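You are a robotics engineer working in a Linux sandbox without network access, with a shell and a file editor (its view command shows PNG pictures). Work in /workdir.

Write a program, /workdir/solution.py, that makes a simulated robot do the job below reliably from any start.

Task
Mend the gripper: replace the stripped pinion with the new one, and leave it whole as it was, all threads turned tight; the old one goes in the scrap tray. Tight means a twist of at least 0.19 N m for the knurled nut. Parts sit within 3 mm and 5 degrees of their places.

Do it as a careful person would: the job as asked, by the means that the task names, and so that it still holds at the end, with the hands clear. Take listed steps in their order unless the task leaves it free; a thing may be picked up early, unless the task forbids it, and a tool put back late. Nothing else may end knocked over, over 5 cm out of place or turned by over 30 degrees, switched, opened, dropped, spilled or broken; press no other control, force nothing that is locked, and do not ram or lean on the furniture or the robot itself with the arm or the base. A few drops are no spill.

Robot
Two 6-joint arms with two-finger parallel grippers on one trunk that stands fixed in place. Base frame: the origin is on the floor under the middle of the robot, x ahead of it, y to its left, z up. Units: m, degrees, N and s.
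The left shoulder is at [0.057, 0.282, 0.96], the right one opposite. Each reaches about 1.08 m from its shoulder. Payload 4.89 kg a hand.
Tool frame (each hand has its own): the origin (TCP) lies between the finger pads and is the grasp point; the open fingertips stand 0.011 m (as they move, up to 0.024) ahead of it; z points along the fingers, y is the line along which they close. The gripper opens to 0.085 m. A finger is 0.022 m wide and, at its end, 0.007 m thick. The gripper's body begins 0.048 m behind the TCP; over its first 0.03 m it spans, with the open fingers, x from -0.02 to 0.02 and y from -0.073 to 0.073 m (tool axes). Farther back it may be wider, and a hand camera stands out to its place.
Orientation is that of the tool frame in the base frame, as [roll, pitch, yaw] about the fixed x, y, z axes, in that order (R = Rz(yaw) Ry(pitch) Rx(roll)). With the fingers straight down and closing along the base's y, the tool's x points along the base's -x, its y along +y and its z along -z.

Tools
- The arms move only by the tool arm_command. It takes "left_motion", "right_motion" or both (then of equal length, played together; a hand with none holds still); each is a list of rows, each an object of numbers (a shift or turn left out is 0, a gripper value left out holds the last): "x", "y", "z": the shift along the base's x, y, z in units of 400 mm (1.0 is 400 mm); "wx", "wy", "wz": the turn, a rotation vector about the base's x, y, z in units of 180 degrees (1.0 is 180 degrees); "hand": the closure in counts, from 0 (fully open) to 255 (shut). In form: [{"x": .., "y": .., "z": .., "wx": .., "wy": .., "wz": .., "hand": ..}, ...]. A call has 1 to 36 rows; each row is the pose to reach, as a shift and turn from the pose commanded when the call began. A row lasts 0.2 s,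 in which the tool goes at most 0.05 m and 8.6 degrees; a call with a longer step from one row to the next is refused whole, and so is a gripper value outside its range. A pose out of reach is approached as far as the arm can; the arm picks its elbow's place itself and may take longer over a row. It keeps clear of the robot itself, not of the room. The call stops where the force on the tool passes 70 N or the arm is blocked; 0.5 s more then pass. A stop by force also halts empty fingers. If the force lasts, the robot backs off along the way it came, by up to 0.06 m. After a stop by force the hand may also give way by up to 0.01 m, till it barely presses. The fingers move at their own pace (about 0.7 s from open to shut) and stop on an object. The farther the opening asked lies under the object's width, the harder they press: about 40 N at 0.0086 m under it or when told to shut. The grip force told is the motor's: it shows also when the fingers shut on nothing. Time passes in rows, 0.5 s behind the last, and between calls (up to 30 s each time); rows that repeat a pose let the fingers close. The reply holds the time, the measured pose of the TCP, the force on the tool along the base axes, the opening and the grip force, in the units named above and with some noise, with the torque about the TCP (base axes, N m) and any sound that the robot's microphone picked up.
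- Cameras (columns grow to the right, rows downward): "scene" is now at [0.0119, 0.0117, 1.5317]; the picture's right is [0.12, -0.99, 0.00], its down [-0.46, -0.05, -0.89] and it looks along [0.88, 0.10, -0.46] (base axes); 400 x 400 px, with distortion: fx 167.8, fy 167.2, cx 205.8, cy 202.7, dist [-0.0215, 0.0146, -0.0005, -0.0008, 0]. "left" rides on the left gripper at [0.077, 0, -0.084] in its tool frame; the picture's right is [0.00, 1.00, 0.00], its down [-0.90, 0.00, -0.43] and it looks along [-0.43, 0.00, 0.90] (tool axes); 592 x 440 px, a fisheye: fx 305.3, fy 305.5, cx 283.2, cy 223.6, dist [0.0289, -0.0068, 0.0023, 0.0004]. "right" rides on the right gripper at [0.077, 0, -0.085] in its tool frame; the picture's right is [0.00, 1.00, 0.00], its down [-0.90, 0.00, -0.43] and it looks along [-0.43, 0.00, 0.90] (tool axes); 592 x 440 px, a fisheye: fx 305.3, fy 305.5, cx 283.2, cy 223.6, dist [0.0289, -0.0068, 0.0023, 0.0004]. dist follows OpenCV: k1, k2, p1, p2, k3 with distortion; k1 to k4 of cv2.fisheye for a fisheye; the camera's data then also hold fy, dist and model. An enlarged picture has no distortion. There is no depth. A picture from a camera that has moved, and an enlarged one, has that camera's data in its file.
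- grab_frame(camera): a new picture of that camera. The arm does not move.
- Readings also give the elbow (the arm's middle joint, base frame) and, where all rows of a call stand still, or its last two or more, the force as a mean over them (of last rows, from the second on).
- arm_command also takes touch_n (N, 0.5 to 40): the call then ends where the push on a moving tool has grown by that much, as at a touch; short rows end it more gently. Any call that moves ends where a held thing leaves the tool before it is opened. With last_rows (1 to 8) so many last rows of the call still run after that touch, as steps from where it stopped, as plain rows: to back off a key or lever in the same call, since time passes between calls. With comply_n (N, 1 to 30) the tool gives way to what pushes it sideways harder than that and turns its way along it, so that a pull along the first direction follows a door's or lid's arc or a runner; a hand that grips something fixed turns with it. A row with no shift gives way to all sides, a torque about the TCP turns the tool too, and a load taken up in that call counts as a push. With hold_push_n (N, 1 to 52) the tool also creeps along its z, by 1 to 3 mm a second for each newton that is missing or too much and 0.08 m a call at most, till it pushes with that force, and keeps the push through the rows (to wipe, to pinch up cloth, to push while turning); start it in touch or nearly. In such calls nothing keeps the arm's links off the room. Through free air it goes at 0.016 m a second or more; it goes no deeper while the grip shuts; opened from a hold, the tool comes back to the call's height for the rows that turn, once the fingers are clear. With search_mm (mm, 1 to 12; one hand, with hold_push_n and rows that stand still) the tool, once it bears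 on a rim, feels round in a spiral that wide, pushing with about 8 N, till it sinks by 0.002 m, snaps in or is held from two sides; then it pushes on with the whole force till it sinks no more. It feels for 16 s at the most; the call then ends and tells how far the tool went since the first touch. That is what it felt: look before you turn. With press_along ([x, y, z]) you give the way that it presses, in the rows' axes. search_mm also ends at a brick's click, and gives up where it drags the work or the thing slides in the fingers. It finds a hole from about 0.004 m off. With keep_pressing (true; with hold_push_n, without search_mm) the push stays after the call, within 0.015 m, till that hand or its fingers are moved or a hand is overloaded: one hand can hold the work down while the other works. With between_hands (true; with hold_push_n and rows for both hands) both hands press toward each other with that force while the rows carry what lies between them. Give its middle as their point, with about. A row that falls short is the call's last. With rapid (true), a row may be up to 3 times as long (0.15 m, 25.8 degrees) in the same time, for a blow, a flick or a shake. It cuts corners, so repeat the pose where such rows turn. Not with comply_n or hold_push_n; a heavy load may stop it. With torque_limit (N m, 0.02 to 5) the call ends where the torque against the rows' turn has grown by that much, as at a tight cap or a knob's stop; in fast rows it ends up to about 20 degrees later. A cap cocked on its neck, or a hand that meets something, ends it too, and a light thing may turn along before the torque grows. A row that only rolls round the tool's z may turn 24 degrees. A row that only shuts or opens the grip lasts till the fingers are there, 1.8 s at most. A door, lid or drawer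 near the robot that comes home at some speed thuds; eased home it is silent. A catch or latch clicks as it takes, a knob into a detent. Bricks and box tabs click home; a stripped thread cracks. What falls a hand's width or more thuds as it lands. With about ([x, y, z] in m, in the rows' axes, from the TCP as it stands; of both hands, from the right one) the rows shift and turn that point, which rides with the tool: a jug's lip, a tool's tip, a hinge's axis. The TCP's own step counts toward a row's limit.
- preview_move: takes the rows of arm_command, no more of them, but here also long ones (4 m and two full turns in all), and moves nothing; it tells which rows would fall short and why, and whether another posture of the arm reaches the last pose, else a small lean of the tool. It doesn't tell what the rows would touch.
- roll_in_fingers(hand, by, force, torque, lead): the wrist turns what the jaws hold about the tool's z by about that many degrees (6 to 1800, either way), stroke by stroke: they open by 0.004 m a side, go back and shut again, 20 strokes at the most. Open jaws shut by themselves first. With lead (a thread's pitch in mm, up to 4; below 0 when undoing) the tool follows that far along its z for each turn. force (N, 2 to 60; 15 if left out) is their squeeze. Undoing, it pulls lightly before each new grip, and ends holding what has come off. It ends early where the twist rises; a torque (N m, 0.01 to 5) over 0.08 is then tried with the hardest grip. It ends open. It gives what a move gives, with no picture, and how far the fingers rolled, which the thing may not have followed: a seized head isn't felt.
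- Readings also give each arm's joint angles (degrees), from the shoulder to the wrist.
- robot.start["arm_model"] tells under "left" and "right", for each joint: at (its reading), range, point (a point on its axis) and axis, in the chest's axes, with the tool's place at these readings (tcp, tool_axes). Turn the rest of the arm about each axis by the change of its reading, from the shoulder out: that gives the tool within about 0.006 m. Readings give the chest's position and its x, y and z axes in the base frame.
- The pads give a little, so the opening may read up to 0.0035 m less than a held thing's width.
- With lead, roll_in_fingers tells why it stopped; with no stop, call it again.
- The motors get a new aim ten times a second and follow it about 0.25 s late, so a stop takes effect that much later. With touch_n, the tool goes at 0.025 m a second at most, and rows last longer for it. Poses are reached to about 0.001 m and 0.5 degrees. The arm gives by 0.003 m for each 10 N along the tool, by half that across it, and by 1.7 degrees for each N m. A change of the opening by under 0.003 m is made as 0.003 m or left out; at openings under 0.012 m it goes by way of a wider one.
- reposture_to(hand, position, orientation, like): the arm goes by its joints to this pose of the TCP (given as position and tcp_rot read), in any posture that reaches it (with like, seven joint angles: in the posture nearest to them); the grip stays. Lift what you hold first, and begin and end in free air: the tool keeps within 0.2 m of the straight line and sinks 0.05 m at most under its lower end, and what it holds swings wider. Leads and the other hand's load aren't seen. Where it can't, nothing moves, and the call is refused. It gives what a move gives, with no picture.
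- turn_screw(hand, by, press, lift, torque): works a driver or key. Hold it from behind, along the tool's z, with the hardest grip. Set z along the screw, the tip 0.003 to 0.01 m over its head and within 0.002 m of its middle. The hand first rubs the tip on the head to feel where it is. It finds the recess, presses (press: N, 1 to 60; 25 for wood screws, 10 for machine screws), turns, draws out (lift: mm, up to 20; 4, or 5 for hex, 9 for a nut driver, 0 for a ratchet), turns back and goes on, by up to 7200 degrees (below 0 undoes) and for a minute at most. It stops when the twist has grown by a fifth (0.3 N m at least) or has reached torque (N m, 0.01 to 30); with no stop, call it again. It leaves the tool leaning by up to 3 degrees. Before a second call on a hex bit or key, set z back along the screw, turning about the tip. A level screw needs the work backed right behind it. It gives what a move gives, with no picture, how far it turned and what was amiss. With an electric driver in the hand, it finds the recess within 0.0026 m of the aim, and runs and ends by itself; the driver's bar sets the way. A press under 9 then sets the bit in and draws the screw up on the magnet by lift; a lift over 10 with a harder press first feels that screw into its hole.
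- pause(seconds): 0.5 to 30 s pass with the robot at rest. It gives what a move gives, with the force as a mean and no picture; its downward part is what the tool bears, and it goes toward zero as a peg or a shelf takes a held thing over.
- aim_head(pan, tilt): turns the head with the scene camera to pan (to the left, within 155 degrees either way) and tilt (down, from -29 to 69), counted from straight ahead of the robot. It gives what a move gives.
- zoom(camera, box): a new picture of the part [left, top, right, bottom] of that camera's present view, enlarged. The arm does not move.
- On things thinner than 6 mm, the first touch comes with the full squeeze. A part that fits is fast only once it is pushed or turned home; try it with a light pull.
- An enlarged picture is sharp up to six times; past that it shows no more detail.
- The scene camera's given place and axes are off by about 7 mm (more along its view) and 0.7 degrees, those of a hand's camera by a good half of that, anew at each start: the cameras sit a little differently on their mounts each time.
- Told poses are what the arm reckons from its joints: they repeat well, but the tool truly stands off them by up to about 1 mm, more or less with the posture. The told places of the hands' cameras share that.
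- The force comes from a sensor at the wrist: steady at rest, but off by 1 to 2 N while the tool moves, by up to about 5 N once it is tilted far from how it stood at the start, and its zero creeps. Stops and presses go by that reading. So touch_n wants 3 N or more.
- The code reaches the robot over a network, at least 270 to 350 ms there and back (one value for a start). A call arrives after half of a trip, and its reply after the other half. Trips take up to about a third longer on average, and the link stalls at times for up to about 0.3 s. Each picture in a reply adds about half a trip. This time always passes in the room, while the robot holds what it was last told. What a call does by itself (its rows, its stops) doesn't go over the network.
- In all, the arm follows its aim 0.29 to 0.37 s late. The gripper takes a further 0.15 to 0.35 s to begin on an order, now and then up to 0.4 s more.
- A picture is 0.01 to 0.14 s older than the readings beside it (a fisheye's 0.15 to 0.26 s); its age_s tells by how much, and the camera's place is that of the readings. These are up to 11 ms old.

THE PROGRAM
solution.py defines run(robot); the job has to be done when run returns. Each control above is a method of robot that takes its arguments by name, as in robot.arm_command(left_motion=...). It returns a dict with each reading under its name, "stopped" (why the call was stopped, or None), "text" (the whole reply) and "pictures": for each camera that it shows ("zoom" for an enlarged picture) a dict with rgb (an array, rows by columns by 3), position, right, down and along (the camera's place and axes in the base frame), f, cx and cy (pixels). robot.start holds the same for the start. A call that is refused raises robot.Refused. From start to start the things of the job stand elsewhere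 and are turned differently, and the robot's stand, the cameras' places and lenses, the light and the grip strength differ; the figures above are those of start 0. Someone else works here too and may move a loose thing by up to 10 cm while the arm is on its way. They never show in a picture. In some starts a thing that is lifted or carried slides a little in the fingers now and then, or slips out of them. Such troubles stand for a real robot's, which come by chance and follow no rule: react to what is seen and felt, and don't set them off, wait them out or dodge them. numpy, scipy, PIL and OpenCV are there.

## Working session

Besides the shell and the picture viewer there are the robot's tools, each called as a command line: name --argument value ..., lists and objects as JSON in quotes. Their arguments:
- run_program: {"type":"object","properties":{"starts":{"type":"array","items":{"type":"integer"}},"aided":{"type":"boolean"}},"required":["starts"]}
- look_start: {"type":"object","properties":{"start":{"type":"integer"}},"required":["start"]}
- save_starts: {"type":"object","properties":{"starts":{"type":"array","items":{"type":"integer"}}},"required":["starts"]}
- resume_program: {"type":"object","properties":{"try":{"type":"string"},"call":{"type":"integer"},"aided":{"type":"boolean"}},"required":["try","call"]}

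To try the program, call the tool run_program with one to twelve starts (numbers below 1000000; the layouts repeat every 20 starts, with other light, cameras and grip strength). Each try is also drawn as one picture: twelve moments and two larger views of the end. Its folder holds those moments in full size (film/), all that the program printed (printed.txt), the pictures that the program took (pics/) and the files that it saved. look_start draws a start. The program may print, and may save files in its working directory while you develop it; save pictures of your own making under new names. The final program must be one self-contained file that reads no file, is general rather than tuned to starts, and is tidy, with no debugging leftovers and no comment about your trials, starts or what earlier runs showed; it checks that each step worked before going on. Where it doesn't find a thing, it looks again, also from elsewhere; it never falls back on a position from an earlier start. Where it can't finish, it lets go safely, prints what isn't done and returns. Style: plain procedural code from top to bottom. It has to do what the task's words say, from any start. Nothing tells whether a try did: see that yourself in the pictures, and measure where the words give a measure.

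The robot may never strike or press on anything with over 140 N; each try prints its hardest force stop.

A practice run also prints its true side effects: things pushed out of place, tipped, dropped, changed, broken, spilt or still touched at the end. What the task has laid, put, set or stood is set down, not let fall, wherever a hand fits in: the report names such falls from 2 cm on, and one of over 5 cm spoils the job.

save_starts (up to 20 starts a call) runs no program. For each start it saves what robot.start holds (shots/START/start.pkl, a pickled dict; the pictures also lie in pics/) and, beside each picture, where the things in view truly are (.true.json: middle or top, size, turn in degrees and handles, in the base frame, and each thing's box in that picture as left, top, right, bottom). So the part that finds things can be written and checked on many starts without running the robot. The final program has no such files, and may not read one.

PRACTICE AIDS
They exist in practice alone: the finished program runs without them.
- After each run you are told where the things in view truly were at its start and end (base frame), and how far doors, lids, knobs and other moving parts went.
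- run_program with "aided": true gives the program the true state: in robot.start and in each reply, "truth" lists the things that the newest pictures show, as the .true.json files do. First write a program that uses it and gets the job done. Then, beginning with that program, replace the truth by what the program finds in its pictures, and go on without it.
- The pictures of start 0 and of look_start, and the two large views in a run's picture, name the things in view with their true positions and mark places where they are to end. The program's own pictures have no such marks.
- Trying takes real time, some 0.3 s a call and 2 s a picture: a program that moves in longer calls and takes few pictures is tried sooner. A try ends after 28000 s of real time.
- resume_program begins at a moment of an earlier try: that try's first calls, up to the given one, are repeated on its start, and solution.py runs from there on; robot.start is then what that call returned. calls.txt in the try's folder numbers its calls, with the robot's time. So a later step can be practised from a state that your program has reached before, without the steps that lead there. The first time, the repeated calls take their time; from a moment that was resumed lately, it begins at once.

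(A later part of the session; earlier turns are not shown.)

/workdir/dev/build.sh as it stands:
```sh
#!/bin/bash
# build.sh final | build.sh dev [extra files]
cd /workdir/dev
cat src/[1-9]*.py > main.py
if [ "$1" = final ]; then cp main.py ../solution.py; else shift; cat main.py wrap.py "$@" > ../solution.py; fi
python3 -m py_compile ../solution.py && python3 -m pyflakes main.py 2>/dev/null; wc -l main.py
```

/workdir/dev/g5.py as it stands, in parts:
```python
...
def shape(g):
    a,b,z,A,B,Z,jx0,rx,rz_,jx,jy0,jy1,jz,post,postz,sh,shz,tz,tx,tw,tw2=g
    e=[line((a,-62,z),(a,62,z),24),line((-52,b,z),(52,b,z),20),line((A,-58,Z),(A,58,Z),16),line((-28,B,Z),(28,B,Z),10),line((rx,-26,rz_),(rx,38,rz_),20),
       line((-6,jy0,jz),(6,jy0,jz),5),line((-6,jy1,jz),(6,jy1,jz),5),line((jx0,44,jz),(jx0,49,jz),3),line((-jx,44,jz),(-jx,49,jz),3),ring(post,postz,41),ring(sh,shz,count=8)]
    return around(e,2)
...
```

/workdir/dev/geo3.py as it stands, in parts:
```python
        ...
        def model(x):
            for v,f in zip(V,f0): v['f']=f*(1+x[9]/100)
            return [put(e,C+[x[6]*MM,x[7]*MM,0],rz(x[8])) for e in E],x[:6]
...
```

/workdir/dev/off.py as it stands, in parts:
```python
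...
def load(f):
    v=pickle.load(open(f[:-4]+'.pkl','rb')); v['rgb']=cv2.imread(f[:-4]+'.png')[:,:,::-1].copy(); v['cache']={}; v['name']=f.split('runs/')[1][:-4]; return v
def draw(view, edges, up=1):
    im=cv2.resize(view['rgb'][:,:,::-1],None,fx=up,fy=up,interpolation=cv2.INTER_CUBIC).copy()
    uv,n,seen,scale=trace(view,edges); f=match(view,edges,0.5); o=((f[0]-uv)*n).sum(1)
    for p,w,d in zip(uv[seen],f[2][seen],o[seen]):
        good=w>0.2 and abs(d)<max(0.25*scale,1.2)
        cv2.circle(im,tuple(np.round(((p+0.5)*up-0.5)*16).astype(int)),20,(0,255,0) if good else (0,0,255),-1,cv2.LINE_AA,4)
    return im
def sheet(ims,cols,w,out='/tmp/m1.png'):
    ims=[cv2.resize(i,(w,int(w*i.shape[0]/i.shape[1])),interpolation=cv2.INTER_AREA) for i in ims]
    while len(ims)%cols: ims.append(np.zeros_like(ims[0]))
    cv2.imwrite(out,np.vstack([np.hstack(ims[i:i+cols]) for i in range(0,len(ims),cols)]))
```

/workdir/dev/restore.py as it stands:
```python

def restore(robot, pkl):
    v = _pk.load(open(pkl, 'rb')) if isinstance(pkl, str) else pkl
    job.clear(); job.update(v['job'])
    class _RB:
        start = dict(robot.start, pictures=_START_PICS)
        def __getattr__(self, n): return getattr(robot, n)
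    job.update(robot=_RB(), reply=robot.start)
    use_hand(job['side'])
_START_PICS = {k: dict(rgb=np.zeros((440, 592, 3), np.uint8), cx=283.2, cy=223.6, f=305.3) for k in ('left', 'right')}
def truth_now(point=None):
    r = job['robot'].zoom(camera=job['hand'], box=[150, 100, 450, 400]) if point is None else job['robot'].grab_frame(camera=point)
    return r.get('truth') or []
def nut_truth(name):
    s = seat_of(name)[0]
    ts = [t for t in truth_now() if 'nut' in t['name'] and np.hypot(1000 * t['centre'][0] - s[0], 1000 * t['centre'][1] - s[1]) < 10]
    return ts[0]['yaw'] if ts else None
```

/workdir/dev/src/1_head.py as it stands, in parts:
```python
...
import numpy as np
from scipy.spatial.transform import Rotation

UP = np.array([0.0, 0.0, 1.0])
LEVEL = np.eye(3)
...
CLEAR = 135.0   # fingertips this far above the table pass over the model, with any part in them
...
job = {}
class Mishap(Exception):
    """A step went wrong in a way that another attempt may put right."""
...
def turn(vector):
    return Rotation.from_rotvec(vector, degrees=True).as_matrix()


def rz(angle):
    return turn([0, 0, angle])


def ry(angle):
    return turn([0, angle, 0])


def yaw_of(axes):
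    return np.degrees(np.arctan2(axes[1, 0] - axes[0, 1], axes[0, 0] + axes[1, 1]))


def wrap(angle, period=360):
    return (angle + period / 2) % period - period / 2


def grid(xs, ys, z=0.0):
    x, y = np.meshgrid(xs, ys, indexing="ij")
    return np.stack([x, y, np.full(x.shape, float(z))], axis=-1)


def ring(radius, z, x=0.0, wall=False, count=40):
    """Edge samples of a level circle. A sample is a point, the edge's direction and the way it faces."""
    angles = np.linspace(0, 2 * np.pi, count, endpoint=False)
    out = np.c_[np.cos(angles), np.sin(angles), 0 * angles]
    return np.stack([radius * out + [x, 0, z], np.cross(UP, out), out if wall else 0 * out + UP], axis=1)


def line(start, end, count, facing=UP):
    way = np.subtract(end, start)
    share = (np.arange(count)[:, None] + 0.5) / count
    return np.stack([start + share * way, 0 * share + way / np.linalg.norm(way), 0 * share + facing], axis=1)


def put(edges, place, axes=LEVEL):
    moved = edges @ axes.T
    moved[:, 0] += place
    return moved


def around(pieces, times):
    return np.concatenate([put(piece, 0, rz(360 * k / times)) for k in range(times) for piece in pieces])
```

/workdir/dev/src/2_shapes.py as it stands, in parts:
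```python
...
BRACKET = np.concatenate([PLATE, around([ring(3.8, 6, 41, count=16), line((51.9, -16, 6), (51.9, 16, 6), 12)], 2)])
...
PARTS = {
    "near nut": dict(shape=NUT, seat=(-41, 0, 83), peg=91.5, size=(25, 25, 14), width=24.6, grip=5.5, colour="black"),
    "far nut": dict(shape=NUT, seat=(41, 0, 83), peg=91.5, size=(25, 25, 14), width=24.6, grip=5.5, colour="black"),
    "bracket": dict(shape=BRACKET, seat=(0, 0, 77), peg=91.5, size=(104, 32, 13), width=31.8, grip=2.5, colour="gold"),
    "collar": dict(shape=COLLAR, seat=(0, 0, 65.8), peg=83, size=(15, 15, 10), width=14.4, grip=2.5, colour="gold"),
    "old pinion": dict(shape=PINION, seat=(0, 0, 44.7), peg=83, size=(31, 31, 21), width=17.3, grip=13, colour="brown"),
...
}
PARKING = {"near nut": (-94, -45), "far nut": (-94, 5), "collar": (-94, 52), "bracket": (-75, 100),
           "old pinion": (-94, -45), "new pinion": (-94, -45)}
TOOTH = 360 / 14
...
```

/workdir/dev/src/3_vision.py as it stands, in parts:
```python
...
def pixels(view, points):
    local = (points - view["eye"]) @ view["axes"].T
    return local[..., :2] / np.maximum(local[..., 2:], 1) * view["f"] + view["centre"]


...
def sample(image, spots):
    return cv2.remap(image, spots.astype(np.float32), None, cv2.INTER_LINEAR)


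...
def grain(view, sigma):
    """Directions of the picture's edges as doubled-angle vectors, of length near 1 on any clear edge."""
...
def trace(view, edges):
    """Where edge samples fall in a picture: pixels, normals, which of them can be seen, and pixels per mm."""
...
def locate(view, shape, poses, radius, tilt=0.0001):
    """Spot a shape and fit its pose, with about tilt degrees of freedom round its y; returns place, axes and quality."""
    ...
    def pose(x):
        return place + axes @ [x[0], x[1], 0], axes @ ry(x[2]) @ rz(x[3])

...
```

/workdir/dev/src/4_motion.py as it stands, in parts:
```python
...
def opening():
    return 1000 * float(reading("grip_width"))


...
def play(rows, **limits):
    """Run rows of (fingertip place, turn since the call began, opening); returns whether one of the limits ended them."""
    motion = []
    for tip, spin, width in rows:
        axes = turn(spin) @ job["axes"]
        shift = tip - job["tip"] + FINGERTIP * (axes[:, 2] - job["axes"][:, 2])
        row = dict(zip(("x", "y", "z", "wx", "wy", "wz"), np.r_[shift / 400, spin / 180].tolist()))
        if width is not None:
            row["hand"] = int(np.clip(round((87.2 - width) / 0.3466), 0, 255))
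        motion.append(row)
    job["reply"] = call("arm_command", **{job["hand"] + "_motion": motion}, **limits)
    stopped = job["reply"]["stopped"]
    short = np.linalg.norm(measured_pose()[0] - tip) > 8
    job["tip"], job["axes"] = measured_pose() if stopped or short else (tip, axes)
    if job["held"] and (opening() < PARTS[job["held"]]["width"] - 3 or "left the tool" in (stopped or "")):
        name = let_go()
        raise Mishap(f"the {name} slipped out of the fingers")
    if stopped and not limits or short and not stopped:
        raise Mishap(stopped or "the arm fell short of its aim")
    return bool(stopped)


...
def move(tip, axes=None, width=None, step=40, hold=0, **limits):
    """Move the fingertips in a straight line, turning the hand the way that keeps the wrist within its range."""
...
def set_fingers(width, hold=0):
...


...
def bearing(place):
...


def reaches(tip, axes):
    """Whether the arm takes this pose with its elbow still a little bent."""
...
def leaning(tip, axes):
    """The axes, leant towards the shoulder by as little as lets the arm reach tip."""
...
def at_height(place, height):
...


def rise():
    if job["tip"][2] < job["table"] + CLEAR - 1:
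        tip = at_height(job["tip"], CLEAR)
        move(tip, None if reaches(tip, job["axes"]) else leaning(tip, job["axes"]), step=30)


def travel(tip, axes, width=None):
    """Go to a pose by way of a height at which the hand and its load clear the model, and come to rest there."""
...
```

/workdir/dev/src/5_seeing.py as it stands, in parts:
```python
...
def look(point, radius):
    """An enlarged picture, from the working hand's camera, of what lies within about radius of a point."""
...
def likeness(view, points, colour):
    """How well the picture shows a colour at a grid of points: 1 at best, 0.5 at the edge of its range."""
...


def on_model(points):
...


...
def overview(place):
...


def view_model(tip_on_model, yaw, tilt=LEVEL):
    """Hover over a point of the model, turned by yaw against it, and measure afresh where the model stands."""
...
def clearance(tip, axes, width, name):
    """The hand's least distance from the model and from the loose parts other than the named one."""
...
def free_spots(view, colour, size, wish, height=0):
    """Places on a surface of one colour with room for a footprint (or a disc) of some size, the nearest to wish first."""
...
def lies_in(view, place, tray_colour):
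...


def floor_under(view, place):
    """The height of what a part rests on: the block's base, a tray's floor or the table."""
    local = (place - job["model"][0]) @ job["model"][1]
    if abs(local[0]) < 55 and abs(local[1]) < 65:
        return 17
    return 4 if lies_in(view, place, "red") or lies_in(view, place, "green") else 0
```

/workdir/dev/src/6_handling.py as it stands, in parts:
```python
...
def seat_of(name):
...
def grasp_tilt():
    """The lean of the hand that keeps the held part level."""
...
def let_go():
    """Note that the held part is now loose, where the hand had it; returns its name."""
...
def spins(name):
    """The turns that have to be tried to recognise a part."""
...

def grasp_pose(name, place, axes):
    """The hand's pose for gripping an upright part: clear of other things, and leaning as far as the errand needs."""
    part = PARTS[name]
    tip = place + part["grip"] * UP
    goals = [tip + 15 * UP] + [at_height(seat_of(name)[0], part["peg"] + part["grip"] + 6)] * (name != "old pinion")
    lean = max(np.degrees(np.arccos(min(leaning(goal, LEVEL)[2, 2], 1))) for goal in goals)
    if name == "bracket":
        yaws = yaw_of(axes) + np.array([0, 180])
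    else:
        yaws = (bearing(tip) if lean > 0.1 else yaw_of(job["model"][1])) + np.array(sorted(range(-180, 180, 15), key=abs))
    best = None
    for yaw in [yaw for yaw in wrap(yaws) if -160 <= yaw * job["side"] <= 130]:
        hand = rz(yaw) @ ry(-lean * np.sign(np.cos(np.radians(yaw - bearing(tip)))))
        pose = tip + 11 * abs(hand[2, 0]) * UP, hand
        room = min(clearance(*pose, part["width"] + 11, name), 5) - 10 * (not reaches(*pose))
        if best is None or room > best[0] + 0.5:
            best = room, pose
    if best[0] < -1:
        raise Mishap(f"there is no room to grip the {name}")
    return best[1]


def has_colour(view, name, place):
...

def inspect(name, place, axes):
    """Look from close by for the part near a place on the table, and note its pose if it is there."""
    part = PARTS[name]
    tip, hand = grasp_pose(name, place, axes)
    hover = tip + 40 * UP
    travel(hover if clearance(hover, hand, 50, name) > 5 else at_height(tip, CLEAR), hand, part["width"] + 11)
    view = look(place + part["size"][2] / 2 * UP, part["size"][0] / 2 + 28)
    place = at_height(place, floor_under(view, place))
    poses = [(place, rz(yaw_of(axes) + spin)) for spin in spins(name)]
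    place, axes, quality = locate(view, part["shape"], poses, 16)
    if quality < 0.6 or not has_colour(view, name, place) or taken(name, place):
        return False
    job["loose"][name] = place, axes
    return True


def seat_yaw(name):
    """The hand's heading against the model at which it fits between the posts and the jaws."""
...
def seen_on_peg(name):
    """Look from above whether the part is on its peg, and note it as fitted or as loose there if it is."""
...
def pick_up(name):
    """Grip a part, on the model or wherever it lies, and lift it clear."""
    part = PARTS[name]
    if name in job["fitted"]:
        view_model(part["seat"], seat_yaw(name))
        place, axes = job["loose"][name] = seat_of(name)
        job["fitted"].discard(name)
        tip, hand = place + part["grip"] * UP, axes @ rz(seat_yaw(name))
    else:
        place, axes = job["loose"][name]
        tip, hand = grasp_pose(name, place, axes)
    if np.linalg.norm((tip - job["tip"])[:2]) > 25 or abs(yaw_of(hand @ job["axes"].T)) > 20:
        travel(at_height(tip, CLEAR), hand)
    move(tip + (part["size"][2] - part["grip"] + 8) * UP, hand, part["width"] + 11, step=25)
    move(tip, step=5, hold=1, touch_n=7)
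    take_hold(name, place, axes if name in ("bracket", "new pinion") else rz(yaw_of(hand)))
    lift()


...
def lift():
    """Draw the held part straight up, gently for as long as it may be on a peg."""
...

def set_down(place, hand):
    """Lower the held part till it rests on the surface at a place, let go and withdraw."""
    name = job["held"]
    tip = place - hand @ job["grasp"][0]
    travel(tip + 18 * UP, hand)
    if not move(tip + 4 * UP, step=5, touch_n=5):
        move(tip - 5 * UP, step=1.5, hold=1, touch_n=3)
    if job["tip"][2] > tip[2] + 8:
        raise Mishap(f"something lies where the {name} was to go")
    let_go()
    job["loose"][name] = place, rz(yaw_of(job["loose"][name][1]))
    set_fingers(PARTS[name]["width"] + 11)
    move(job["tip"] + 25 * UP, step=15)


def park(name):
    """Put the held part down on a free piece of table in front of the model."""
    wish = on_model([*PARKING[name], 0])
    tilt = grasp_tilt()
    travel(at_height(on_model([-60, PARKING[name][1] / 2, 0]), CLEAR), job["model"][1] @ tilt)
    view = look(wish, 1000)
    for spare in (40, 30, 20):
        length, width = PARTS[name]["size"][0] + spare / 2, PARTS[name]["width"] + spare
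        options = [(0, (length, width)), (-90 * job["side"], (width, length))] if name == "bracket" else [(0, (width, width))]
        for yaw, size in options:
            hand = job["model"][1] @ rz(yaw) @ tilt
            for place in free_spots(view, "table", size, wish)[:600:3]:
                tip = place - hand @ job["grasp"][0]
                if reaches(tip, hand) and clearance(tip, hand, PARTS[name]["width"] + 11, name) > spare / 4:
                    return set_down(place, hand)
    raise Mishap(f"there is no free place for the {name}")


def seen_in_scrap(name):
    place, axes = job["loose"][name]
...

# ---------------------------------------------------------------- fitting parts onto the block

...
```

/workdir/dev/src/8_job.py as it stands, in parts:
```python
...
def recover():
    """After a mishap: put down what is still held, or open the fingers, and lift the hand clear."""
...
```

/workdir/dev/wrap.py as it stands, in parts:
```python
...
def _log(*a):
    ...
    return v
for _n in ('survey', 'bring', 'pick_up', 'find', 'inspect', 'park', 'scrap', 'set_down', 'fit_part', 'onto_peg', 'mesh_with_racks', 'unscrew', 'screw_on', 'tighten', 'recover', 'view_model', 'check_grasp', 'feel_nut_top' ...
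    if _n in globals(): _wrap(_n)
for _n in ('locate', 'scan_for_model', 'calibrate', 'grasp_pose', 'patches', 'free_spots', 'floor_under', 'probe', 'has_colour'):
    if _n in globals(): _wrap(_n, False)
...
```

```bash
cd /workdir; cp -r dev/src dev/src_v1; cat > dev/ed.py <<'E'
def sub(f,a,b):
    p='/workdir/dev/src/'+f; s=open(p).read(); assert s.count(a)==1,(f,a,s.count(a)); open(p,'w').write(s.replace(a,b))
def fn(f,name,new):
    """replace a top-level function by new text"""
    import re
    p='/workdir/dev/src/'+f; s=open(p).read(); i=s.index('def %s('%name)
    m=re.search(r'\n\n\n(?=\S)',s[i:]); j=i+m.start()+1 if m else len(s)
    t=s[:i]+new.lstrip('\n')+s[j:]
    open(p,'w').write(t if new else s[:i]+s[j+2:])
E
python3 - <<'E'
import sys; sys.path.insert(0,'dev')
from ed import *
sub('2_shapes.py','''PARKING =''','''# The round parts as stacks of drums, each with radius, bottom and top, and their bores' radii.
DRUMS = {"nut": ([(12.25, 5.75, 14), (7, 0, 5.75)], 3.3), "collar": ([(7.47, 0, 10)], 4),
         "pinion": ([(13, 0, 10), (9, 10, 21)], 4)}
GEAR = around([line((12.2, s * 1.75, z), (15.2, s * 1.1, z), 2) for s in (-1, 1) for z in (0.4, 9.6)]
              + [line((15.4, s * 0.9, 1), (15.4, s * 0.9, 9), 2) for s in (-1, 1)], 14)
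PARKING =''')
fn('3_vision.py','slide','''
def agreement(view, edges, shifts, blur):
    """How well the picture's edges run along a shape's, for each of some shifts in pixels."""
    spots, normals, seen, scale = trace(view, edges)
    if seen.sum() < 8:
        return np.zeros(len(shifts))
    field = sample(grain(view, max(round(blur * scale), 1)), shifts[:, None] + spots[seen])
    x, y = normals[seen].T
    return field.reshape(len(shifts), -1) @ np.c_[x * x - y * y, 2 * x * y].ravel().astype(np.float32) / seen.sum()


def slide(view, edges, radius):
    """Slide a shape's outline over the picture; returns the best score and the shift in pixels."""
    step = np.clip(radius / 16, 0.3, 1.2)
    steps = np.arange(-radius, radius + step / 2, step) * trace(view, edges)[3]
    shifts = grid(steps, steps)[..., :2].reshape(-1, 2)
    scores = agreement(view, edges, shifts, 0.6 * step)
    return scores.max(), shifts[scores.argmax()]
''')
open('dev/src/3_vision.py','a').write('''

def outline(name, view, middle, axes):
    """The edges of a part in any attitude, as far as the part itself doesn't hide them from the view."""
    place = middle - PARTS[name]["size"][2] / 2 * axes[:, 2]
    if name == "bracket":
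        return put(BRACKET[::2], place, axes)
    drums, bore = DRUMS[name.split()[-1]]
    sight = (view["eye"] - middle) @ axes / np.linalg.norm(view["eye"] - middle)
    side = np.cross(UP, sight) / np.hypot(*sight[:2])
    edges = [ring(bore, z, count=12) for z in (0, PARTS[name]["size"][2])] + [GEAR] * ("pinion" in name)
    for radius, bottom, top in drums["pinion" in name:]:
        edges += [ring(radius, z, count=int(3 * radius)) for z in (bottom, top)]
        edges += [line(out * side + bottom * UP, out * side + top * UP, 5) for out in (-radius, radius)]
    edges = np.concatenate(edges)
    x, y, z = (edges[:, None, 0] + np.arange(1, 25, 1.5)[:, None] * sight).T
    hidden = sum((np.hypot(x, y) < radius - 0.1) & (z > bottom + 0.4) & (z < top - 0.4) for radius, bottom, top in drums)
    edges[:, 2] = np.outer(~hidden.any(0), sight)
    return put(edges, place, axes)


def best_poses(views, name, poses, step, count):
    """Shift each guessed pose of a part through space to suit all views; returns score, middle and axes, the best first."""
    steps = step * np.arange(-count, count + 1)
    offsets = np.concatenate([grid(steps, steps, 2 * z).reshape(-1, 3) for z in steps[count // 3:][:2 * (count - count // 3) + 1]])
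    results = []
    for middle, axes in poses:
        scores = sum(agreement(view, outline(name, view, middle, axes), pixels(view, middle + offsets) - pixels(view, middle),
                               0.6 * step) for view in views) / len(views)
        results.append((scores.max(), middle + offsets[scores.argmax()], axes))
    return sorted(results, key=lambda result: -result[0])


def any_pose(views, name, near):
    """The pose of a part that may lie in any attitude with its middle near a point; returns score, middle and axes."""
    if name == "bracket":
        attitudes = [rz(yaw) @ ry(pitch) @ turn([bank, 0, 0])
                     for yaw in range(-90, 90, 5) for pitch in range(-45, 46, 15) for bank in (-30, 0, 30)]
    else:
        attitudes = [rz(yaw) @ ry(tilt) @ rz(spin) for tilt in range(0, 91 if name == "collar" else 181, 15)
                     for yaw in np.arange(0, 360, 15 / max(np.sin(np.radians(tilt)), 0.01))
                     for spin in np.arange(0, TOOTH, 9 if "pinion" in name else 99)]
    results = best_poses(views, name, [(near, axes) for axes in attitudes], 1.4, 6)
    nudges = np.r_[[0 * UP], LEVEL, -LEVEL]
    for keep, size, step in ((30, 5, 0.8), (12, 3, 0.5), (6, 1.5, 0.4)):
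        results = [best_poses(views, name, [(middle, axes @ turn(size * nudge)) for nudge in nudges], step, 2)[0]
                   for _, middle, axes in results[:keep]]
        results.sort(key=lambda result: -result[0])
    return results[0]
''')
sub('4_motion.py','opening() < PARTS[job["held"]]["width"] - 3','opening() < job["width"] - 3')
fn('5_seeing.py','patches','''
def patches(views, name, near):
    """Points on the table or on the model where most views show a patch of the part's colour and size, the likeliest first."""
    length, width, height = PARTS[name]["size"]
    layers = np.array([grid(np.arange(-220, 78, 2), np.arange(-330, 331, 2), z) for z in height / 2 + np.arange(0, 91, 10)])
    merit = np.zeros(layers.shape[:3], np.float32)
    for k, layer in enumerate(layers):
        like = np.median([likeness(view, on_model(layer), PARTS[name]["colour"]) for view in views], axis=0)
        merit[k] = gaussian_filter(like, (length + width) / 16) - 1.5 * gaussian_filter(like, (length + width) / 4)
    merit[1:] *= (np.abs(layers[1:, ..., :2]) < np.array([45, 55]) + length / 2).all(3)
    peaks = (merit == maximum_filter(merit, (7, 11, 11))) & (merit > 0.06)
    points = on_model(layers[peaks])
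    order = np.argsort(np.linalg.norm((points - near)[:, :2], axis=1) / 1000 - merit[peaks])
    return [point for point in points[order] if not taken(name, point)]
''')
sub('1_head.py','from scipy.spatial','from scipy.ndimage import gaussian_filter, maximum_filter\nfrom scipy.spatial')
fn('6_handling.py','taken','''
def taken(name, middle):
    """Whether another part of the same colour is known to lie at a point."""
    places = {**{other: seat_of(other)[0] for other in job["fitted"]}, **{other: pose[0] for other, pose in job["loose"].items()}}
    return any(other != name and PARTS[other]["colour"] == PARTS[name]["colour"]
               and np.linalg.norm(middle - place - 6 * UP) < 12 for other, place in places.items())
''')
fn('6_handling.py','grasp_pose','''
def usable(name, poses, width):
    """Those poses that the arm reaches with the hand clear of known things, the roomy ones first and none like an earlier one."""
    rooms = [(clearance(tip, hand, width + 11, name), tip, hand) for tip, hand in poses
             if -160 <= yaw_of(hand) * job["side"] <= 130 and reaches(tip, hand)]
    chosen = []
    for room, tip, hand in sorted(rooms, key=lambda entry: -min(entry[0] // 2, 2)):
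        if room > 0 and all(np.linalg.norm((tip - other)[:2]) > 4 or abs(hand[:, 1] @ axes[:, 1]) < 0.9 for other, axes in chosen):
            chosen.append((tip, hand))
    if not chosen:
        raise Mishap(f"there is no room to grip the {name}")
    return chosen


def slides(name):
    """How far beside its middle a part may be gripped when something is in the way."""
    return (0, 36, -36) if name == "bracket" else (0, 5, -5)


def grips(name, place, axes):
    """The hand's poses for gripping an upright part, leaning as far as the errand needs."""
    part = PARTS[name]
    tip = place + part["grip"] * UP
    goals = [tip + 15 * UP] + [at_height(seat_of(name)[0], part["peg"] + part["grip"] + 6)] * (name != "old pinion")
    lean = max(tilt_of(leaning(goal, LEVEL)) for goal in goals)
    if name == "bracket":
        yaws = wrap(yaw_of(axes), 180) + np.array([0, 180])
    else:
        yaws = (bearing(tip) if lean > 0.1 else yaw_of(job["model"][1])) + np.array(sorted(range(-180, 180, 15), key=abs))
    hands = [rz(yaw) @ ry(-lean * np.sign(np.cos(np.radians(yaw - bearing(tip))))) for yaw in yaws]
    return usable(name, [(tip + slide_by * rz(yaw_of(hand))[:, 0] + 11 * abs(hand[2, 0]) * UP, hand)
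                         for slide_by in slides(name) for hand in hands], part["width"])
''')
sub('1_head.py','def wrap(','''def tilt_of(axes):
    return np.degrees(np.arccos(np.clip(axes[2, 2], -1, 1)))


def wrap(''')
fn('6_handling.py','inspect','''
def inspect(name, place, axes):
    """Look from close by for the part standing near a place on the table, and note its pose if it is there."""
    part = PARTS[name]
    tip, hand = grips(name, place, axes)[0]
    travel(at_height(tip, CLEAR), hand, part["width"] + 11)
    if clearance(tip + 40 * UP, hand, 50, name) > 5:
        move(tip + 40 * UP, hand, step=10, hold=1, touch_n=8)
    view = look(place + part["size"][2] / 2 * UP, part["size"][0] / 2 + 28)
    place = at_height(place, floor_under(view, place))
    poses = [(place, rz(yaw_of(axes) + spin)) for spin in spins(name)]
    place, axes, quality = locate(view, part["shape"], poses, 16)
    if quality < 0.6 or not has_colour(view, name, place) or taken(name, place + 6 * UP):
        return False
    job["loose"][name] = place, axes
    return True
''')
fn('5_seeing.py','floor_under','''
def floor_under(view, place):
    """The height of what a part stands on: a tray's floor or the table."""
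    return 4 if lies_in(view, place, "red") or lies_in(view, place, "green") else 0
''')
fn('6_handling.py','find','')
fn('6_handling.py','pick_up','''
def straddle(name, poses, width):
    """Lower the open fingers round a part in the first of some poses at which they meet nothing."""
    for count, (tip, hand) in enumerate(poses[:9]):
        if count or np.linalg.norm((tip - job["tip"])[:2]) > 25 or abs(yaw_of(hand @ job["axes"].T)) > 20:
            travel(at_height(tip, CLEAR), hand, width + 11)
        if not move(tip + 22 * UP, hand, width + 11, step=10, touch_n=8):
            move(tip, step=5, hold=1, touch_n=7)
        if job["tip"][2] < tip[2] + 2:
            return
    raise Mishap(f"something keeps the fingers from the {name}")


def pick_up(name):
    """Grip a part that is on the model or stands where it was last seen, and lift it clear."""
    part = PARTS[name]
    if name in job["fitted"]:
        view_model(part["seat"], seat_yaw(name))
        place, axes = job["loose"][name] = seat_of(name)
        job["fitted"].discard(name)
        straddle(name, [(place + part["grip"] * UP, axes @ rz(seat_yaw(name)))], part["width"])
    else:
        place, axes = job["loose"][name]
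        straddle(name, grips(name, place, axes), part["width"])
    take_hold(name, place, axes if name in ("bracket", "new pinion") else rz(yaw_of(job["axes"])), part["width"])
    lift()
    if abs(job["grasp"][0][0]) > 15:
        raise Mishap(f"the {name} could only be gripped by its end")
''')
fn('6_handling.py','take_hold','''
def take_hold(name, place, axes, width):
    set_fingers(width - 5.5, hold=1)
    if abs(opening() - width) > 2:
        raise Mishap(f"the fingers missed the {name}")
    job["grasp"] = (place - job["tip"]) @ job["axes"], job["axes"].T @ axes
    job["held"], job["width"] = name, width
    job["loose"].pop(name, None)
    job["fitted"].discard(name)
''')
sub('7_nuts.py','rz(yaw_of(hand)))','rz(yaw_of(hand)), PARTS[name]["width"])')
fn('6_handling.py','set_down','''
def set_down(place, hand):
    """Lower the held part till it rests on the surface at a place, let go and withdraw."""
    name = job["held"]
    tip = place - hand @ job["grasp"][0]
    travel(at_height(tip, CLEAR), hand)
    if not move(tip + 4 * UP, hand, step=10, touch_n=5):
        move(tip - 5 * UP, step=1.5, hold=1, touch_n=3)
    if job["tip"][2] > tip[2] + 8:
        raise Mishap(f"something lies where the {name} was to go")
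    let_go()
    job["loose"][name] = place, rz(yaw_of(job["loose"][name][1]))
    set_fingers(job["width"] + 11)
    move(job["tip"] + 25 * UP, step=15)
''')
fn('6_handling.py','park','''
def park(name):
    """Put the held part down on a free piece of table in front of the model."""
    wish = on_model([*PARKING[name], 0])
    tilt = grasp_tilt()
    travel(at_height(on_model([-60, PARKING[name][1] / 2, 0]), CLEAR), job["model"][1] @ (tilt if tilt_of(tilt) < 15 else LEVEL))
    view = look(wish, 1000)
    yaws = (0, -90) if name == "bracket" else (120, 90, -150) if tilt[0, 2] > 0.25 else (0,)
    for spare in (40, 30, 20):
        length, width = PARTS[name]["size"][0] + spare / 2, job["width"] + spare
        for yaw in yaws:
            size = (width, width) if name != "bracket" else (width, length) if yaw else (length, width)
            hand = job["model"][1] @ rz(yaw * job["side"]) @ tilt
            for place in free_spots(view, "table", size, wish)[:600:3]:
                tip = place - hand @ job["grasp"][0]
                if reaches(tip, hand) and clearance(tip, hand, job["width"] + 11, name) > spare / 4:
                    return set_down(place, hand)
    raise Mishap(f"there is no free place for the {name}")
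''')
sub('6_handling.py','''# ---------------------------------------------------------------- fitting parts''','''# ---------------------------------------------------------------- parts that have fallen or been moved

def examine(name, near):
    """Look at a point from three sides for the part in any attitude; returns a score, its middle and its axes."""
    views = []
    for yaw in (-90, 0, 90):
        travel(at_height(near, CLEAR + 10), job["model"][1] @ rz(yaw * job["side"]), 60)
        views.append(look(near, PARTS[name]["size"][0] / 2 + 22))
    return any_pose(views, name, near)


def stand_up(name, middle, axes):
    """Take up a part that lies askew or on the model, and put it on the table as upright as one tilt of the hand gets it."""
    _, width, height = PARTS[name]["size"]
    waist = middle + {"nut": 3, "pinion": -5.5}.get(name.split()[-1], 0) * axes[:, 2]
    if name == "bracket":
        yaws = np.degrees(np.arctan2(-axes[0, 1], axes[1, 1])) + np.array([0, 180])
    elif 20 < tilt_of(axes) < 160:
        yaws = np.degrees(np.arctan2(axes[1, 2], axes[0, 2])) + np.array([0, 180])
    else:
        yaws = bearing(middle) + np.array(sorted(range(-180, 180, 15), key=abs))

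    def tilts(hand):
        """The hand's tilt that would level the part, and the nearest to it that the table allows."""
        top = axes[:, 2] @ hand
        wanted = wrap(np.degrees(np.arctan2(-top[0], top[2])) - 60) + 60
        return wanted, np.clip(wanted, -25, 55)

    hands = [rz(yaw) @ ry(lean) for lean in (0, -25, 25) for yaw in yaws]
    hands.sort(key=lambda hand: abs(np.subtract(*tilts(hand))) // 20)
    poses = []
    for depth, slide_by, hand in [(depth, by, hand) for depth in (6, 2) for by in slides(name) for hand in hands]:
        tip = waist - depth * hand[:, 2] + (slide_by - 10 * hand[0, 0] * 0 - 12 * -hand[2, 0]) * hand[:, 0]
        poses.append((tip + max(job["table"] + 2 + 11 * abs(hand[2, 0]) - tip[2], 0) * UP, hand))
    straddle(name, usable(name, poses, width), width)
    righted = rz(yaw_of(job["axes"])) @ ry(tilts(job["axes"])[1]) @ job["axes"].T
    below = min((job["tip"] - middle) @ righted[2] - 11 * abs(righted[2] @ job["axes"][:, 0]),
                -height / 2 * abs(righted[2] @ axes[:, 2]) - width / 2.5 * np.hypot(*(righted @ axes)[:2, 2]))
    take_hold(name, middle + below * righted[2], righted.T @ rz(yaw_of(job["axes"])), width - 0.7)
    lift()
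    park(name)


def search(name):
    """Look over the table and the model for the part, nearest to where it was last; returns its middle and axes."""
    last = job["loose"].get(name, job["model"])[0]
    views = [overview(on_model((-20, shift, 0))) for shift in (-120, 0, 120)]
    for point in patches(views, name, last)[:4]:
        score, middle, axes = examine(name, point)
        if score > 0.3:
            return middle, axes
    raise Mishap(f"the {name} can't be found")


def find(name):
    """Find a part that isn't known to be fitted: where it was last, on its peg or anywhere else, and stand it up if need be."""
    if name in job["loose"]:
        last, axes = job["loose"][name]
        if last[2] < job["table"] + 30:
            if inspect(name, last, axes):
                return
        elif np.linalg.norm((last - seat_of(name)[0])[:2]) < 25 and seen_on_peg(name):
            return
    for _ in range(5):
        middle, axes = search(name)
        place = middle - PARTS[name]["size"][2] / 2 * UP
        if tilt_of(axes) < 15 and place[2] < job["table"] + 9 and inspect(name, place, axes):
            return
        stand_up(name, middle, axes)
    raise Mishap(f"the {name} can't be stood upright")


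# ---------------------------------------------------------------- fitting parts''')
sub('../wrap.py',"'seen_in_scrap', ","'seen_in_scrap', 'examine', 'stand_up', 'search', 'straddle', ")
sub('../wrap.py',"'grasp_pose', ","'usable', ")
E
grep -n "def move" -A14 dev/src/4_motion.py | head -5; dev/build.sh dev
```

```text
72:def move(tip, axes=None, width=None, step=40, hold=0, **limits):
73-    """Move the fingertips in a straight line, turning the hand the way that keeps the wrist within its range."""
74-    spin = np.zeros(3)
75-    if axes is not None:
76-        heading = wrist_angle() - job["side"] * reading("joint angles")[0]
1263 main.py
```

```bash
cd /workdir; python3 - <<'E'
import sys; sys.path.insert(0,'dev')
from ed import *
sub('6_handling.py','(slide_by - 10 * hand[0, 0] * 0 - 12 * -hand[2, 0])','(slide_by + 14 * hand[2, 0] * (waist[2] < job["table"] + 6))')
sub('3_vision.py','for z in steps[count // 3:][:2 * (count - count // 3) + 1]]','for z in steps]')
sub('6_handling.py','''    travel(at_height(on_model([-60, PARKING[name][1] / 2, 0]), CLEAR), job["model"][1] @ (tilt if tilt_of(tilt) < 15 else LEVEL))
''','''    steep = tilt_of(tilt) > 15
    travel(at_height(on_model([-60, PARKING[name][1] / 2, 0]), CLEAR + 40 * steep), job["model"][1] @ (LEVEL if steep else tilt))
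''')
sub('6_handling.py','(0, -90) if name == "bracket" else (120, 90, -150) if tilt[0, 2] > 0.25 else (0,)','(0, -90, 90) if name == "bracket" else (120, 90, -150) if steep and tilt[0, 2] > 0 else (0,)')
sub('4_motion.py','''leaning(tip, job["axes"]), step=30)
''','''leaning(tip, job["axes"]), step=30)
    if tilt_of(job["axes"]) > 20:
        move(job["tip"], leaning(job["tip"], rz(yaw_of(job["axes"]))))
''')
E
cat > dev/mkstate.py <<'E'
import pickle,base64,zlib,sys
v=pickle.load(open(sys.argv[1],'rb'))
b=base64.b64encode(zlib.compress(pickle.dumps({'job':v['job']}))).decode()
open('/workdir/dev/'+sys.argv[2],'w').write("\nimport base64 as _b64, zlib as _zl\nSTATE=_pk.loads(_zl.decompress(_b64.b64decode(%r)))\n"%b)
print({k:x for k,x in v['job'].items() if k in('held','fitted','side')}, list(v['job']['loose']))
E
grep -m1 'LOOK.*seen_in_scrap' runs/015_start110/log.txt; python3 dev/mkstate.py runs/015_start110/v019_seen_in_scrap.pkl state110.py; grep -E ' 3[4-6][0-9]\.. s zoom' runs/015_start110/calls.txt
cat > dev/x2.py <<'E'

_TN = {'near nut': 'knurled nut', 'far nut': 'knurled nut', 'collar': 'brass collar', 'bracket': 'shaft bracket', 'old pinion': 'stripped pinion', 'new pinion': 'new pinion'}
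def throw(name, where, height, yaw, tilt):
    pick_up(name)
    hand = job['model'][1] @ rz(yaw * job['side']) @ ry(tilt)
    p = on_model([where[0], where[1] * job['side'], 0])
    travel(at_height(p, max(height, CLEAR)), hand)
    move(at_height(p, height), hand, step=20, touch_n=8)
    let_go(); set_fingers(60); job['loose'][name] = at_height(p, 100), LEVEL
    rise()
def trial(name, *a):
    try:
        if name not in job['loose']: find(name)
        _log('THROW', name, a); throw(name, *a)
    except Mishap as e:
        print(name, 'throw failed', e); recover(); return
    for k in range(3):
        try:
            find(name); print(name, a, 'ok at', job['reply']['clock']); return
        except Mishap as e:
            print(name, a, e); recover()
    job['loose'].pop(name, None); job['fitted'].discard(name)
def run(robot):
    restore(robot, STATE)
    try:
        for t in TRIALS: trial(*t)
    except Exception:
        _log(_tb.format_exc()); print(_tb.format_exc()[-900:])
E
cat > dev/tr1.py <<'E'
TRIALS = [('new pinion', (-100, 90), 45, 110, 55), ('collar', (-95, -60), 30, 110, 55), ('near nut', (-100, -95), 45, 110, 55), ('old pinion', (0, 22), 110, 90, 30), ('far nut', (-90, 100), 80, 110, 55)]
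E
dev/build.sh dev restore.py state110.py x2.py tr1.py
```

```text
 351.1    LOOK v019_seen_in_scrap
{'held': None, 'fitted': set(), 'side': -1} ['near nut', 'far nut', 'bracket', 'collar', 'old pinion']
162 351.5 s zoom
163 352.1 s zoom
166 356.5 s zoom
169 361.1 s zoom
1266 main.py
```

resume_program --try "015_start110" --call 163 --aided true

```text
start 110: the program ran to its end; ended at 2004 s after 670 calls; force stops 0; side effects: none; picture: runs/016_start110/film.png
truly, at the start (base frame, m): rack jaw middle [0.834, -0.04, 0.817], turned -90.0 degrees; rack jaw middle [0.82, -0.06, 0.817], turned 90.0 degrees; new pinion middle [0.801, -0.249, 0.754], turned -79.0 degrees; shaft bracket middle [0.827, -0.05, 0.823], turned -90.0 degrees; knurled nut middle [0.786, -0.05, 0.83], turned -90.0 degrees; knurled nut middle [0.868, -0.05, 0.83], turned -90.0 degrees; stripped pinion middle [0.827, -0.051, 0.795], turned 0.0 degrees; grip scrap top [0.827, 0.14, 0.744], turned -90.0 degrees; planet gear middle [0.777, -0.367, 0.755], turned -90.0 degrees; motor driver middle [0.772, 0.325, 0.758], turned -90.0 degrees; planet gear middle [0.857, -0.367, 0.755], turned -90.0 degrees; spares tray middle [0.801, -0.249, 0.749], turned -79.0 degrees; range sensor middle [0.842, 0.28, 0.763], turned -90.0 degrees; hand knob middle [0.77, -0.565, 0.758], turned 0.0 degrees; scrap tray middle [0.827, 0.14, 0.749], turned -90.0 degrees; ring gear board middle [0.857, -0.465, 0.744], turned -90.0 degrees
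truly, at the end (base frame, m): rack jaw middle [0.834, -0.04, 0.817], turned -90.0 degrees; rack jaw middle [0.82, -0.061, 0.817], turned 90.0 degrees; new pinion middle [0.704, -0.208, 0.755], turned -33.0 degrees; brass collar middle [0.727, 0.01, 0.745], turned 159.0 degrees; shaft bracket middle [0.743, -0.152, 0.746], turned -90.0 degrees; knurled nut middle [0.748, -0.087, 0.747], turned -177.0 degrees; knurled nut middle [0.756, -0.054, 0.747], turned -40.0 degrees; stripped pinion middle [0.827, -0.069, 0.805], turned -180.0 degrees; grip scrap top [0.827, 0.14, 0.744], turned -90.0 degrees; gripper body middle [0.827, -0.05, 0.785], turned -90.0 degrees; spares tray middle [0.801, -0.249, 0.749], turned -79.0 degrees; scrap tray middle [0.827, 0.14, 0.749], turned -90.0 degrees; leaflet middle [1.039, -0.087, 0.873], turned -82.0 degrees; planet gear middle [0.777, -0.367, 0.755], turned -90.0 degrees; planet gear middle [0.857, -0.367, 0.755], turned -90.0 degrees; planet gear middle [0.937, -0.367, 0.755], turned -90.0 degrees
new pinion ((-100, 90), 45, 110, 55) the new pinion can't be found
new pinion ((-100, 90), 45, 110, 55) the new pinion can't be found
new pinion ((-100, 90), 45, 110, 55) the new pinion can't be found
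collar ((-95, -60), 30, 110, 55) ok at 1122.7
near nut ((-100, -95), 45, 110, 55) the fingers missed the near nut
near nut ((-100, -95), 45, 110, 55) the near nut can't be stood upright
near nut ((-100, -95), 45, 110, 55) the near nut slipped out of the fingers
old pinion ((0, 22), 110, 90, 30) the old pinion can't be found
old pinion ((0, 22), 110, 90, 30) the old pinion can't be found
old pinion ((0, 22), 110, 90, 30) the old pinion can't be found
far nut ((-90, 100), 80, 110, 55) ok at 2003.1
```

```bash
cd /workdir; cat > dev/rs.sh <<'E'
#!/bin/bash
# rescue summary
awk '/THROW/{print; name=$3} /> examine/{e=$0; t=""} /   T /{if(e!="")last[$3" "$4" "$5]=$0} /< (examine|inspect|stand_up|search)|> stand_up|> set_down|  ! (straddle|take_hold|stand_up|search|find|park)|< patches/{print}' /workdir/runs/$1/log.txt | sed -E 's/ +/ /g; s/, /,/g; s/< patches.*\) = /< patches /; s/\.[0-9]+(,|\])/\1/g' | cut -c1-130
E
chmod +x dev/rs.sh; dev/rs.sh 016_start110 | awk '/THROW/{n=0} {n++} n<16' | head -90
```

```text
 361.8 < patches ([800,-251,750],[827,-47,750],[791,-49,820],[827,-77,750],..15)
 374.2 < examine = (0,[800,-249,755],R(-1,0.0))
 374.2 < search = ([800,-249,755],R(-1,0.0))
 392.9 < inspect = True
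 392.9 THROW new pinion ((-100,90),45,110,55)
 423.6 < patches ([754,-93,750],[791,-49,820],[827,-47,750],[871,-69,750],..16)
 436.2 < examine = (0,[753,-92,752],R(179,172.1))
 436.2 < search = ([753,-92,752],R(179,172.1))
 436.2 > stand_up(new pinion,[753,-92,752],R(179,172.1))
 464.9 > set_down([702,-207,739],R(-120,55.0))
 493.1 < patches ([704,-215,750],[791,-49,820],[827,-79,750],[823,-37,760],..18)
 505.4 < examine = (0,[704,-208,755],R(63,90.3))
 528.5 < examine = (0,[799,-60,828],R(-175,93.0))
 551.5 < examine = (0,[819,-83,770],R(5,94.9))
 573.8 < examine = (0,[828,-30,749],R(107,109.4))
 573.8 ! search the new pinion can't be found
 592.7 < inspect = False
 601.6 < patches ([704,-215,750],[791,-49,820],[827,-77,750],[827,-45,750],..17)
 614.0 < examine = (0,[704,-208,755],R(63,90.3))
 802.5 THROW collar ((-95,-60),30,110,55)
 841.7 < patches ([727,2,744],[698,-143,744],[786,-145,744],[698,-159,744],..6)
 854.5 < examine = (0,[725,2,746],R(-113,90.0))
 854.5 < search = ([725,2,746],R(-113,90.0))
 854.5 > stand_up(collar,[725,2,746],R(-113,90.0))
 876.6 > set_down([733,4,739],R(149,55.0))
 906.8 < patches ([737,0,744],[698,-143,744],[786,-145,744],[698,-161,744],..6)
 919.2 < examine = (0,[737,1,746],R(-26,90.1))
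 919.2 < search = ([737,1,746],R(-26,90.1))
 919.2 > stand_up(collar,[737,1,746],R(-26,90.1))
 943.3 > set_down([733,4,739],R(149,55.0))
 973.4 < patches ([739,2,744],[698,-143,744],[786,-145,744],[696,-159,744],..6)
 985.9 < examine = (0,[737,1,747],R(-30,91.5))
 985.9 < search = ([737,1,747],R(-30,91.5))
 985.9 > stand_up(collar,[737,1,747],R(-30,91.5))
1122.7 THROW near nut ((-100,-95),45,110,55)
1161.6 < patches ([751,86,746],[771,-87,836],[777,-15,826],[809,-23,826],..17)
1174.1 < examine = (0,[749,86,742],R(-1,5.8))
1174.1 < search = ([749,86,742],R(-1,5.8))
1186.6 < inspect = False
1186.6 > stand_up(near nut,[749,86,742],R(-1,5.8))
1200.6 ! stand_up the fingers missed the near nut
1211.5 < patches ([741,32,746],[805,-25,836],[776,-89,826],[797,-7,816],..11)
1224.0 < examine = (0,[739,34,742],R(3,5.1))
1224.0 < search = ([739,34,742],R(3,5.1))
1236.5 < inspect = False
1236.5 > stand_up(near nut,[739,34,742],R(3,5.1))
1246.8 > set_down([732,-93,739],R(-0,4.9))
1268.8 < patches ([732,-93,746],[774,-91,826],[771,-15,836],[811,-75,826],..10)
1281.4 < examine = (0,[732,-93,741],R(-1,3.0))
1583.9 THROW old pinion ((0,22),110,90,30)
1621.6 < patches ([832,-69,790],[726,8,750],[790,-153,750],[742,-137,750],..9)
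1634.2 < examine = (0,[827,-69,806],R(0,0.0))
1660.0 < examine = (0,[736,7,739],R(177,50.7))
1684.8 < examine = (0,[799,-155,736],R(-166,91.5))
1711.0 < examine = (0,[747,-131,767],R(114,90.0))
1711.0 ! search the old pinion can't be found
1738.8 < patches ([832,-69,790],[727,10,750],[790,-151,750],[740,-137,750],..8)
1751.5 < examine = (0,[827,-70,805],R(26,1.5))
1777.0 < examine = (0,[724,12,738],R(-15,23.9))
1802.8 < examine = (0,[799,-154,737],R(180,91.5))
1826.6 < examine = (0,[747,-131,768],R(114,90.0))
1826.6 ! search the old pinion can't be found
1853.3 < patches ([833,-70,790],[727,10,750],[790,-152,750],[740,-137,750],..8)
1865.7 < examine = (0,[826,-70,805],R(-0,0.0))
1942.8 THROW far nut ((-90,100),80,110,55)
1979.1 < patches ([746,-87,746],[772,-87,836],[755,-53,746],[836,-106,816],..16)
1991.5 < examine = (0,[747,-87,742],R(-3,3.5))
1991.5 < search = ([747,-87,742],R(-3,3.5))
2003.1 < inspect = True
```

```bash
cd /workdir; cat > dev/t6.py <<'E'
import sys; sys.path.insert(0,'/workdir/dev')
from off import *
import re,time
TN={'near nut':'knurled nut','far nut':'knurled nut','collar':'brass collar','bracket':'shaft bracket','old pinion':'stripped pinion','new pinion':'new pinion'}
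def cases(d):
    out=[];cur=None
    for l in open(d+'/log.txt'):
        m=re.search(r'> examine\(([a-z ]+),(\[.*\])\)',l)
        if m: cur=dict(name=m[1],near=np.array(eval(m[2])),fs=[],t=l.split()[0]); out.append(cur)
        m=re.search(r'LOOK (v\d+_examine)',l)
        if m: cur['fs'].append(d+'/'+m[1]+'.png')
    res=[];seen=[]
    for c in out:
        if len(c['fs'])<3: continue
        ts=[t for f in c['fs'] for t in pickle.load(open(f[:-4]+'.pkl','rb'))['truth'] if t['name']==TN[c['name']] and np.linalg.norm(1000*np.array(t['centre'])[:2]-c['near'][:2])<25]
        c['truth']=ts[0] if ts else None
        key=(c['name'],tuple(np.round(c['near']/6)),ts and (ts[0]['tilt'],ts[0]['yaw']))
        if key in seen: continue
        seen.append(key); res.append(c)
    return res
def crop(v,e,m,r=26):
    im=draw(v,e); p=pixels(v,m); s=v['f']/np.linalg.norm(v['eye']-m)*r
    return cv2.resize(cv2.getRectSubPix(im,(int(2*s),int(2*s)),tuple(p)),(220,220))
def one(c):
    vs=[load(f) for f in c['fs']]; job.update(vs[0]['job']); t0=time.time()
    s,m,a=any_pose(vs,c['name'],c['near']); t=c['truth']
    txt='%s %-10s score %.2f tilt %3.0f '%(c['fs'][0][-16:-12],c['name'],s,tilt_of(a))+('true %3d err %s'%(t['tilt'],np.round(m-1000*np.array(t['centre']),1)) if t else 'none')+' %.0fs'%(time.time()-t0)
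    return txt,[crop(v,outline(c['name'],v,m,a),m,PARTS[c['name']]['size'][0]/2+10) for v in vs]
if __name__=='__main__':
    from multiprocessing import Pool
    cv2.setNumThreads(1)
    cs=[c for d in sys.argv[1].split(',') for c in cases('/workdir/runs/'+d)]
    if len(sys.argv)>2: cs=[c for c in cs if re.search(sys.argv[2],c['name']+' '+c['fs'][0]+(' true' if c['truth'] else ' none'))]
    rs=Pool(2).map(one,cs)
    for r in rs: print(r[0])
    sheet([i for r,c in zip(rs,cs) if c['truth'] for i in r[1]][:36],6,220)
E
OMP_NUM_THREADS=1 python3 dev/t6.py 016_start110
```

```text
v004 new pinion score 0.10 tilt  15 true   0 err [-2.6  3.4  0.9] 10s
v011 new pinion score 0.10 tilt 177 true 170 err [ 4.8  2.4 -8.3] 10s
v018 new pinion score 0.11 tilt  88 true  90 err [ 2.4 -0.6  3.5] 10s
v021 new pinion score 0.16 tilt  86 none 10s
v024 new pinion score 0.12 tilt  74 none 11s
v027 new pinion score 0.15 tilt 109 none 11s
v043 new pinion score 0.14 tilt 105 none 10s
v065 collar     score 0.23 tilt  88 true  90 err [1.6 0.4 8.2] 1s
v072 collar     score 0.21 tilt  17 true  90 err [  5.8  -0.7 -16.6] 1s
v079 collar     score 0.22 tilt  16 true  90 err [  6.8  -0.5 -17.4] 1s
v086 collar     score 0.22 tilt  16 true  90 err [  6.6  -0.7 -18.6] 1s
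v093 collar     score 0.25 tilt  13 true 180 err [ 3.  -2.4 -1.6] 1s
v100 near nut   score 0.28 tilt  14 true 180 err [ 3.  -1.2 -4.8] 3s
v107 near nut   score 0.29 tilt  14 true 180 err [ 2.6 -1.6 -5.8] 3s
v115 near nut   score 0.26 tilt  14 true 180 err [ 2.7 -2.1 -5.8] 3s
v123 near nut   score 0.26 tilt  12 true 180 err [ 2.4 -1.9 -6.6] 3s
v131 near nut   score 0.27 tilt  14 none 3s
v139 near nut   score 0.26 tilt  14 true 180 err [ 2.8 -1.9 -6.8] 3s
v157 old pinion score 0.11 tilt 110 true   0 err [ -4.5  -6.6 -21.5] 10s
v160 old pinion score 0.07 tilt  75 none 10s
v163 old pinion score 0.12 tilt 112 none 11s
v166 old pinion score 0.11 tilt  89 none 10s
v177 old pinion score 0.07 tilt  75 none 10s
v180 old pinion score 0.13 tilt 112 none 10s
v183 old pinion score 0.12 tilt  89 none 10s
v206 far nut    score 0.25 tilt  14 true 180 err [ 2.3 -2.3 -7. ] 3s
```

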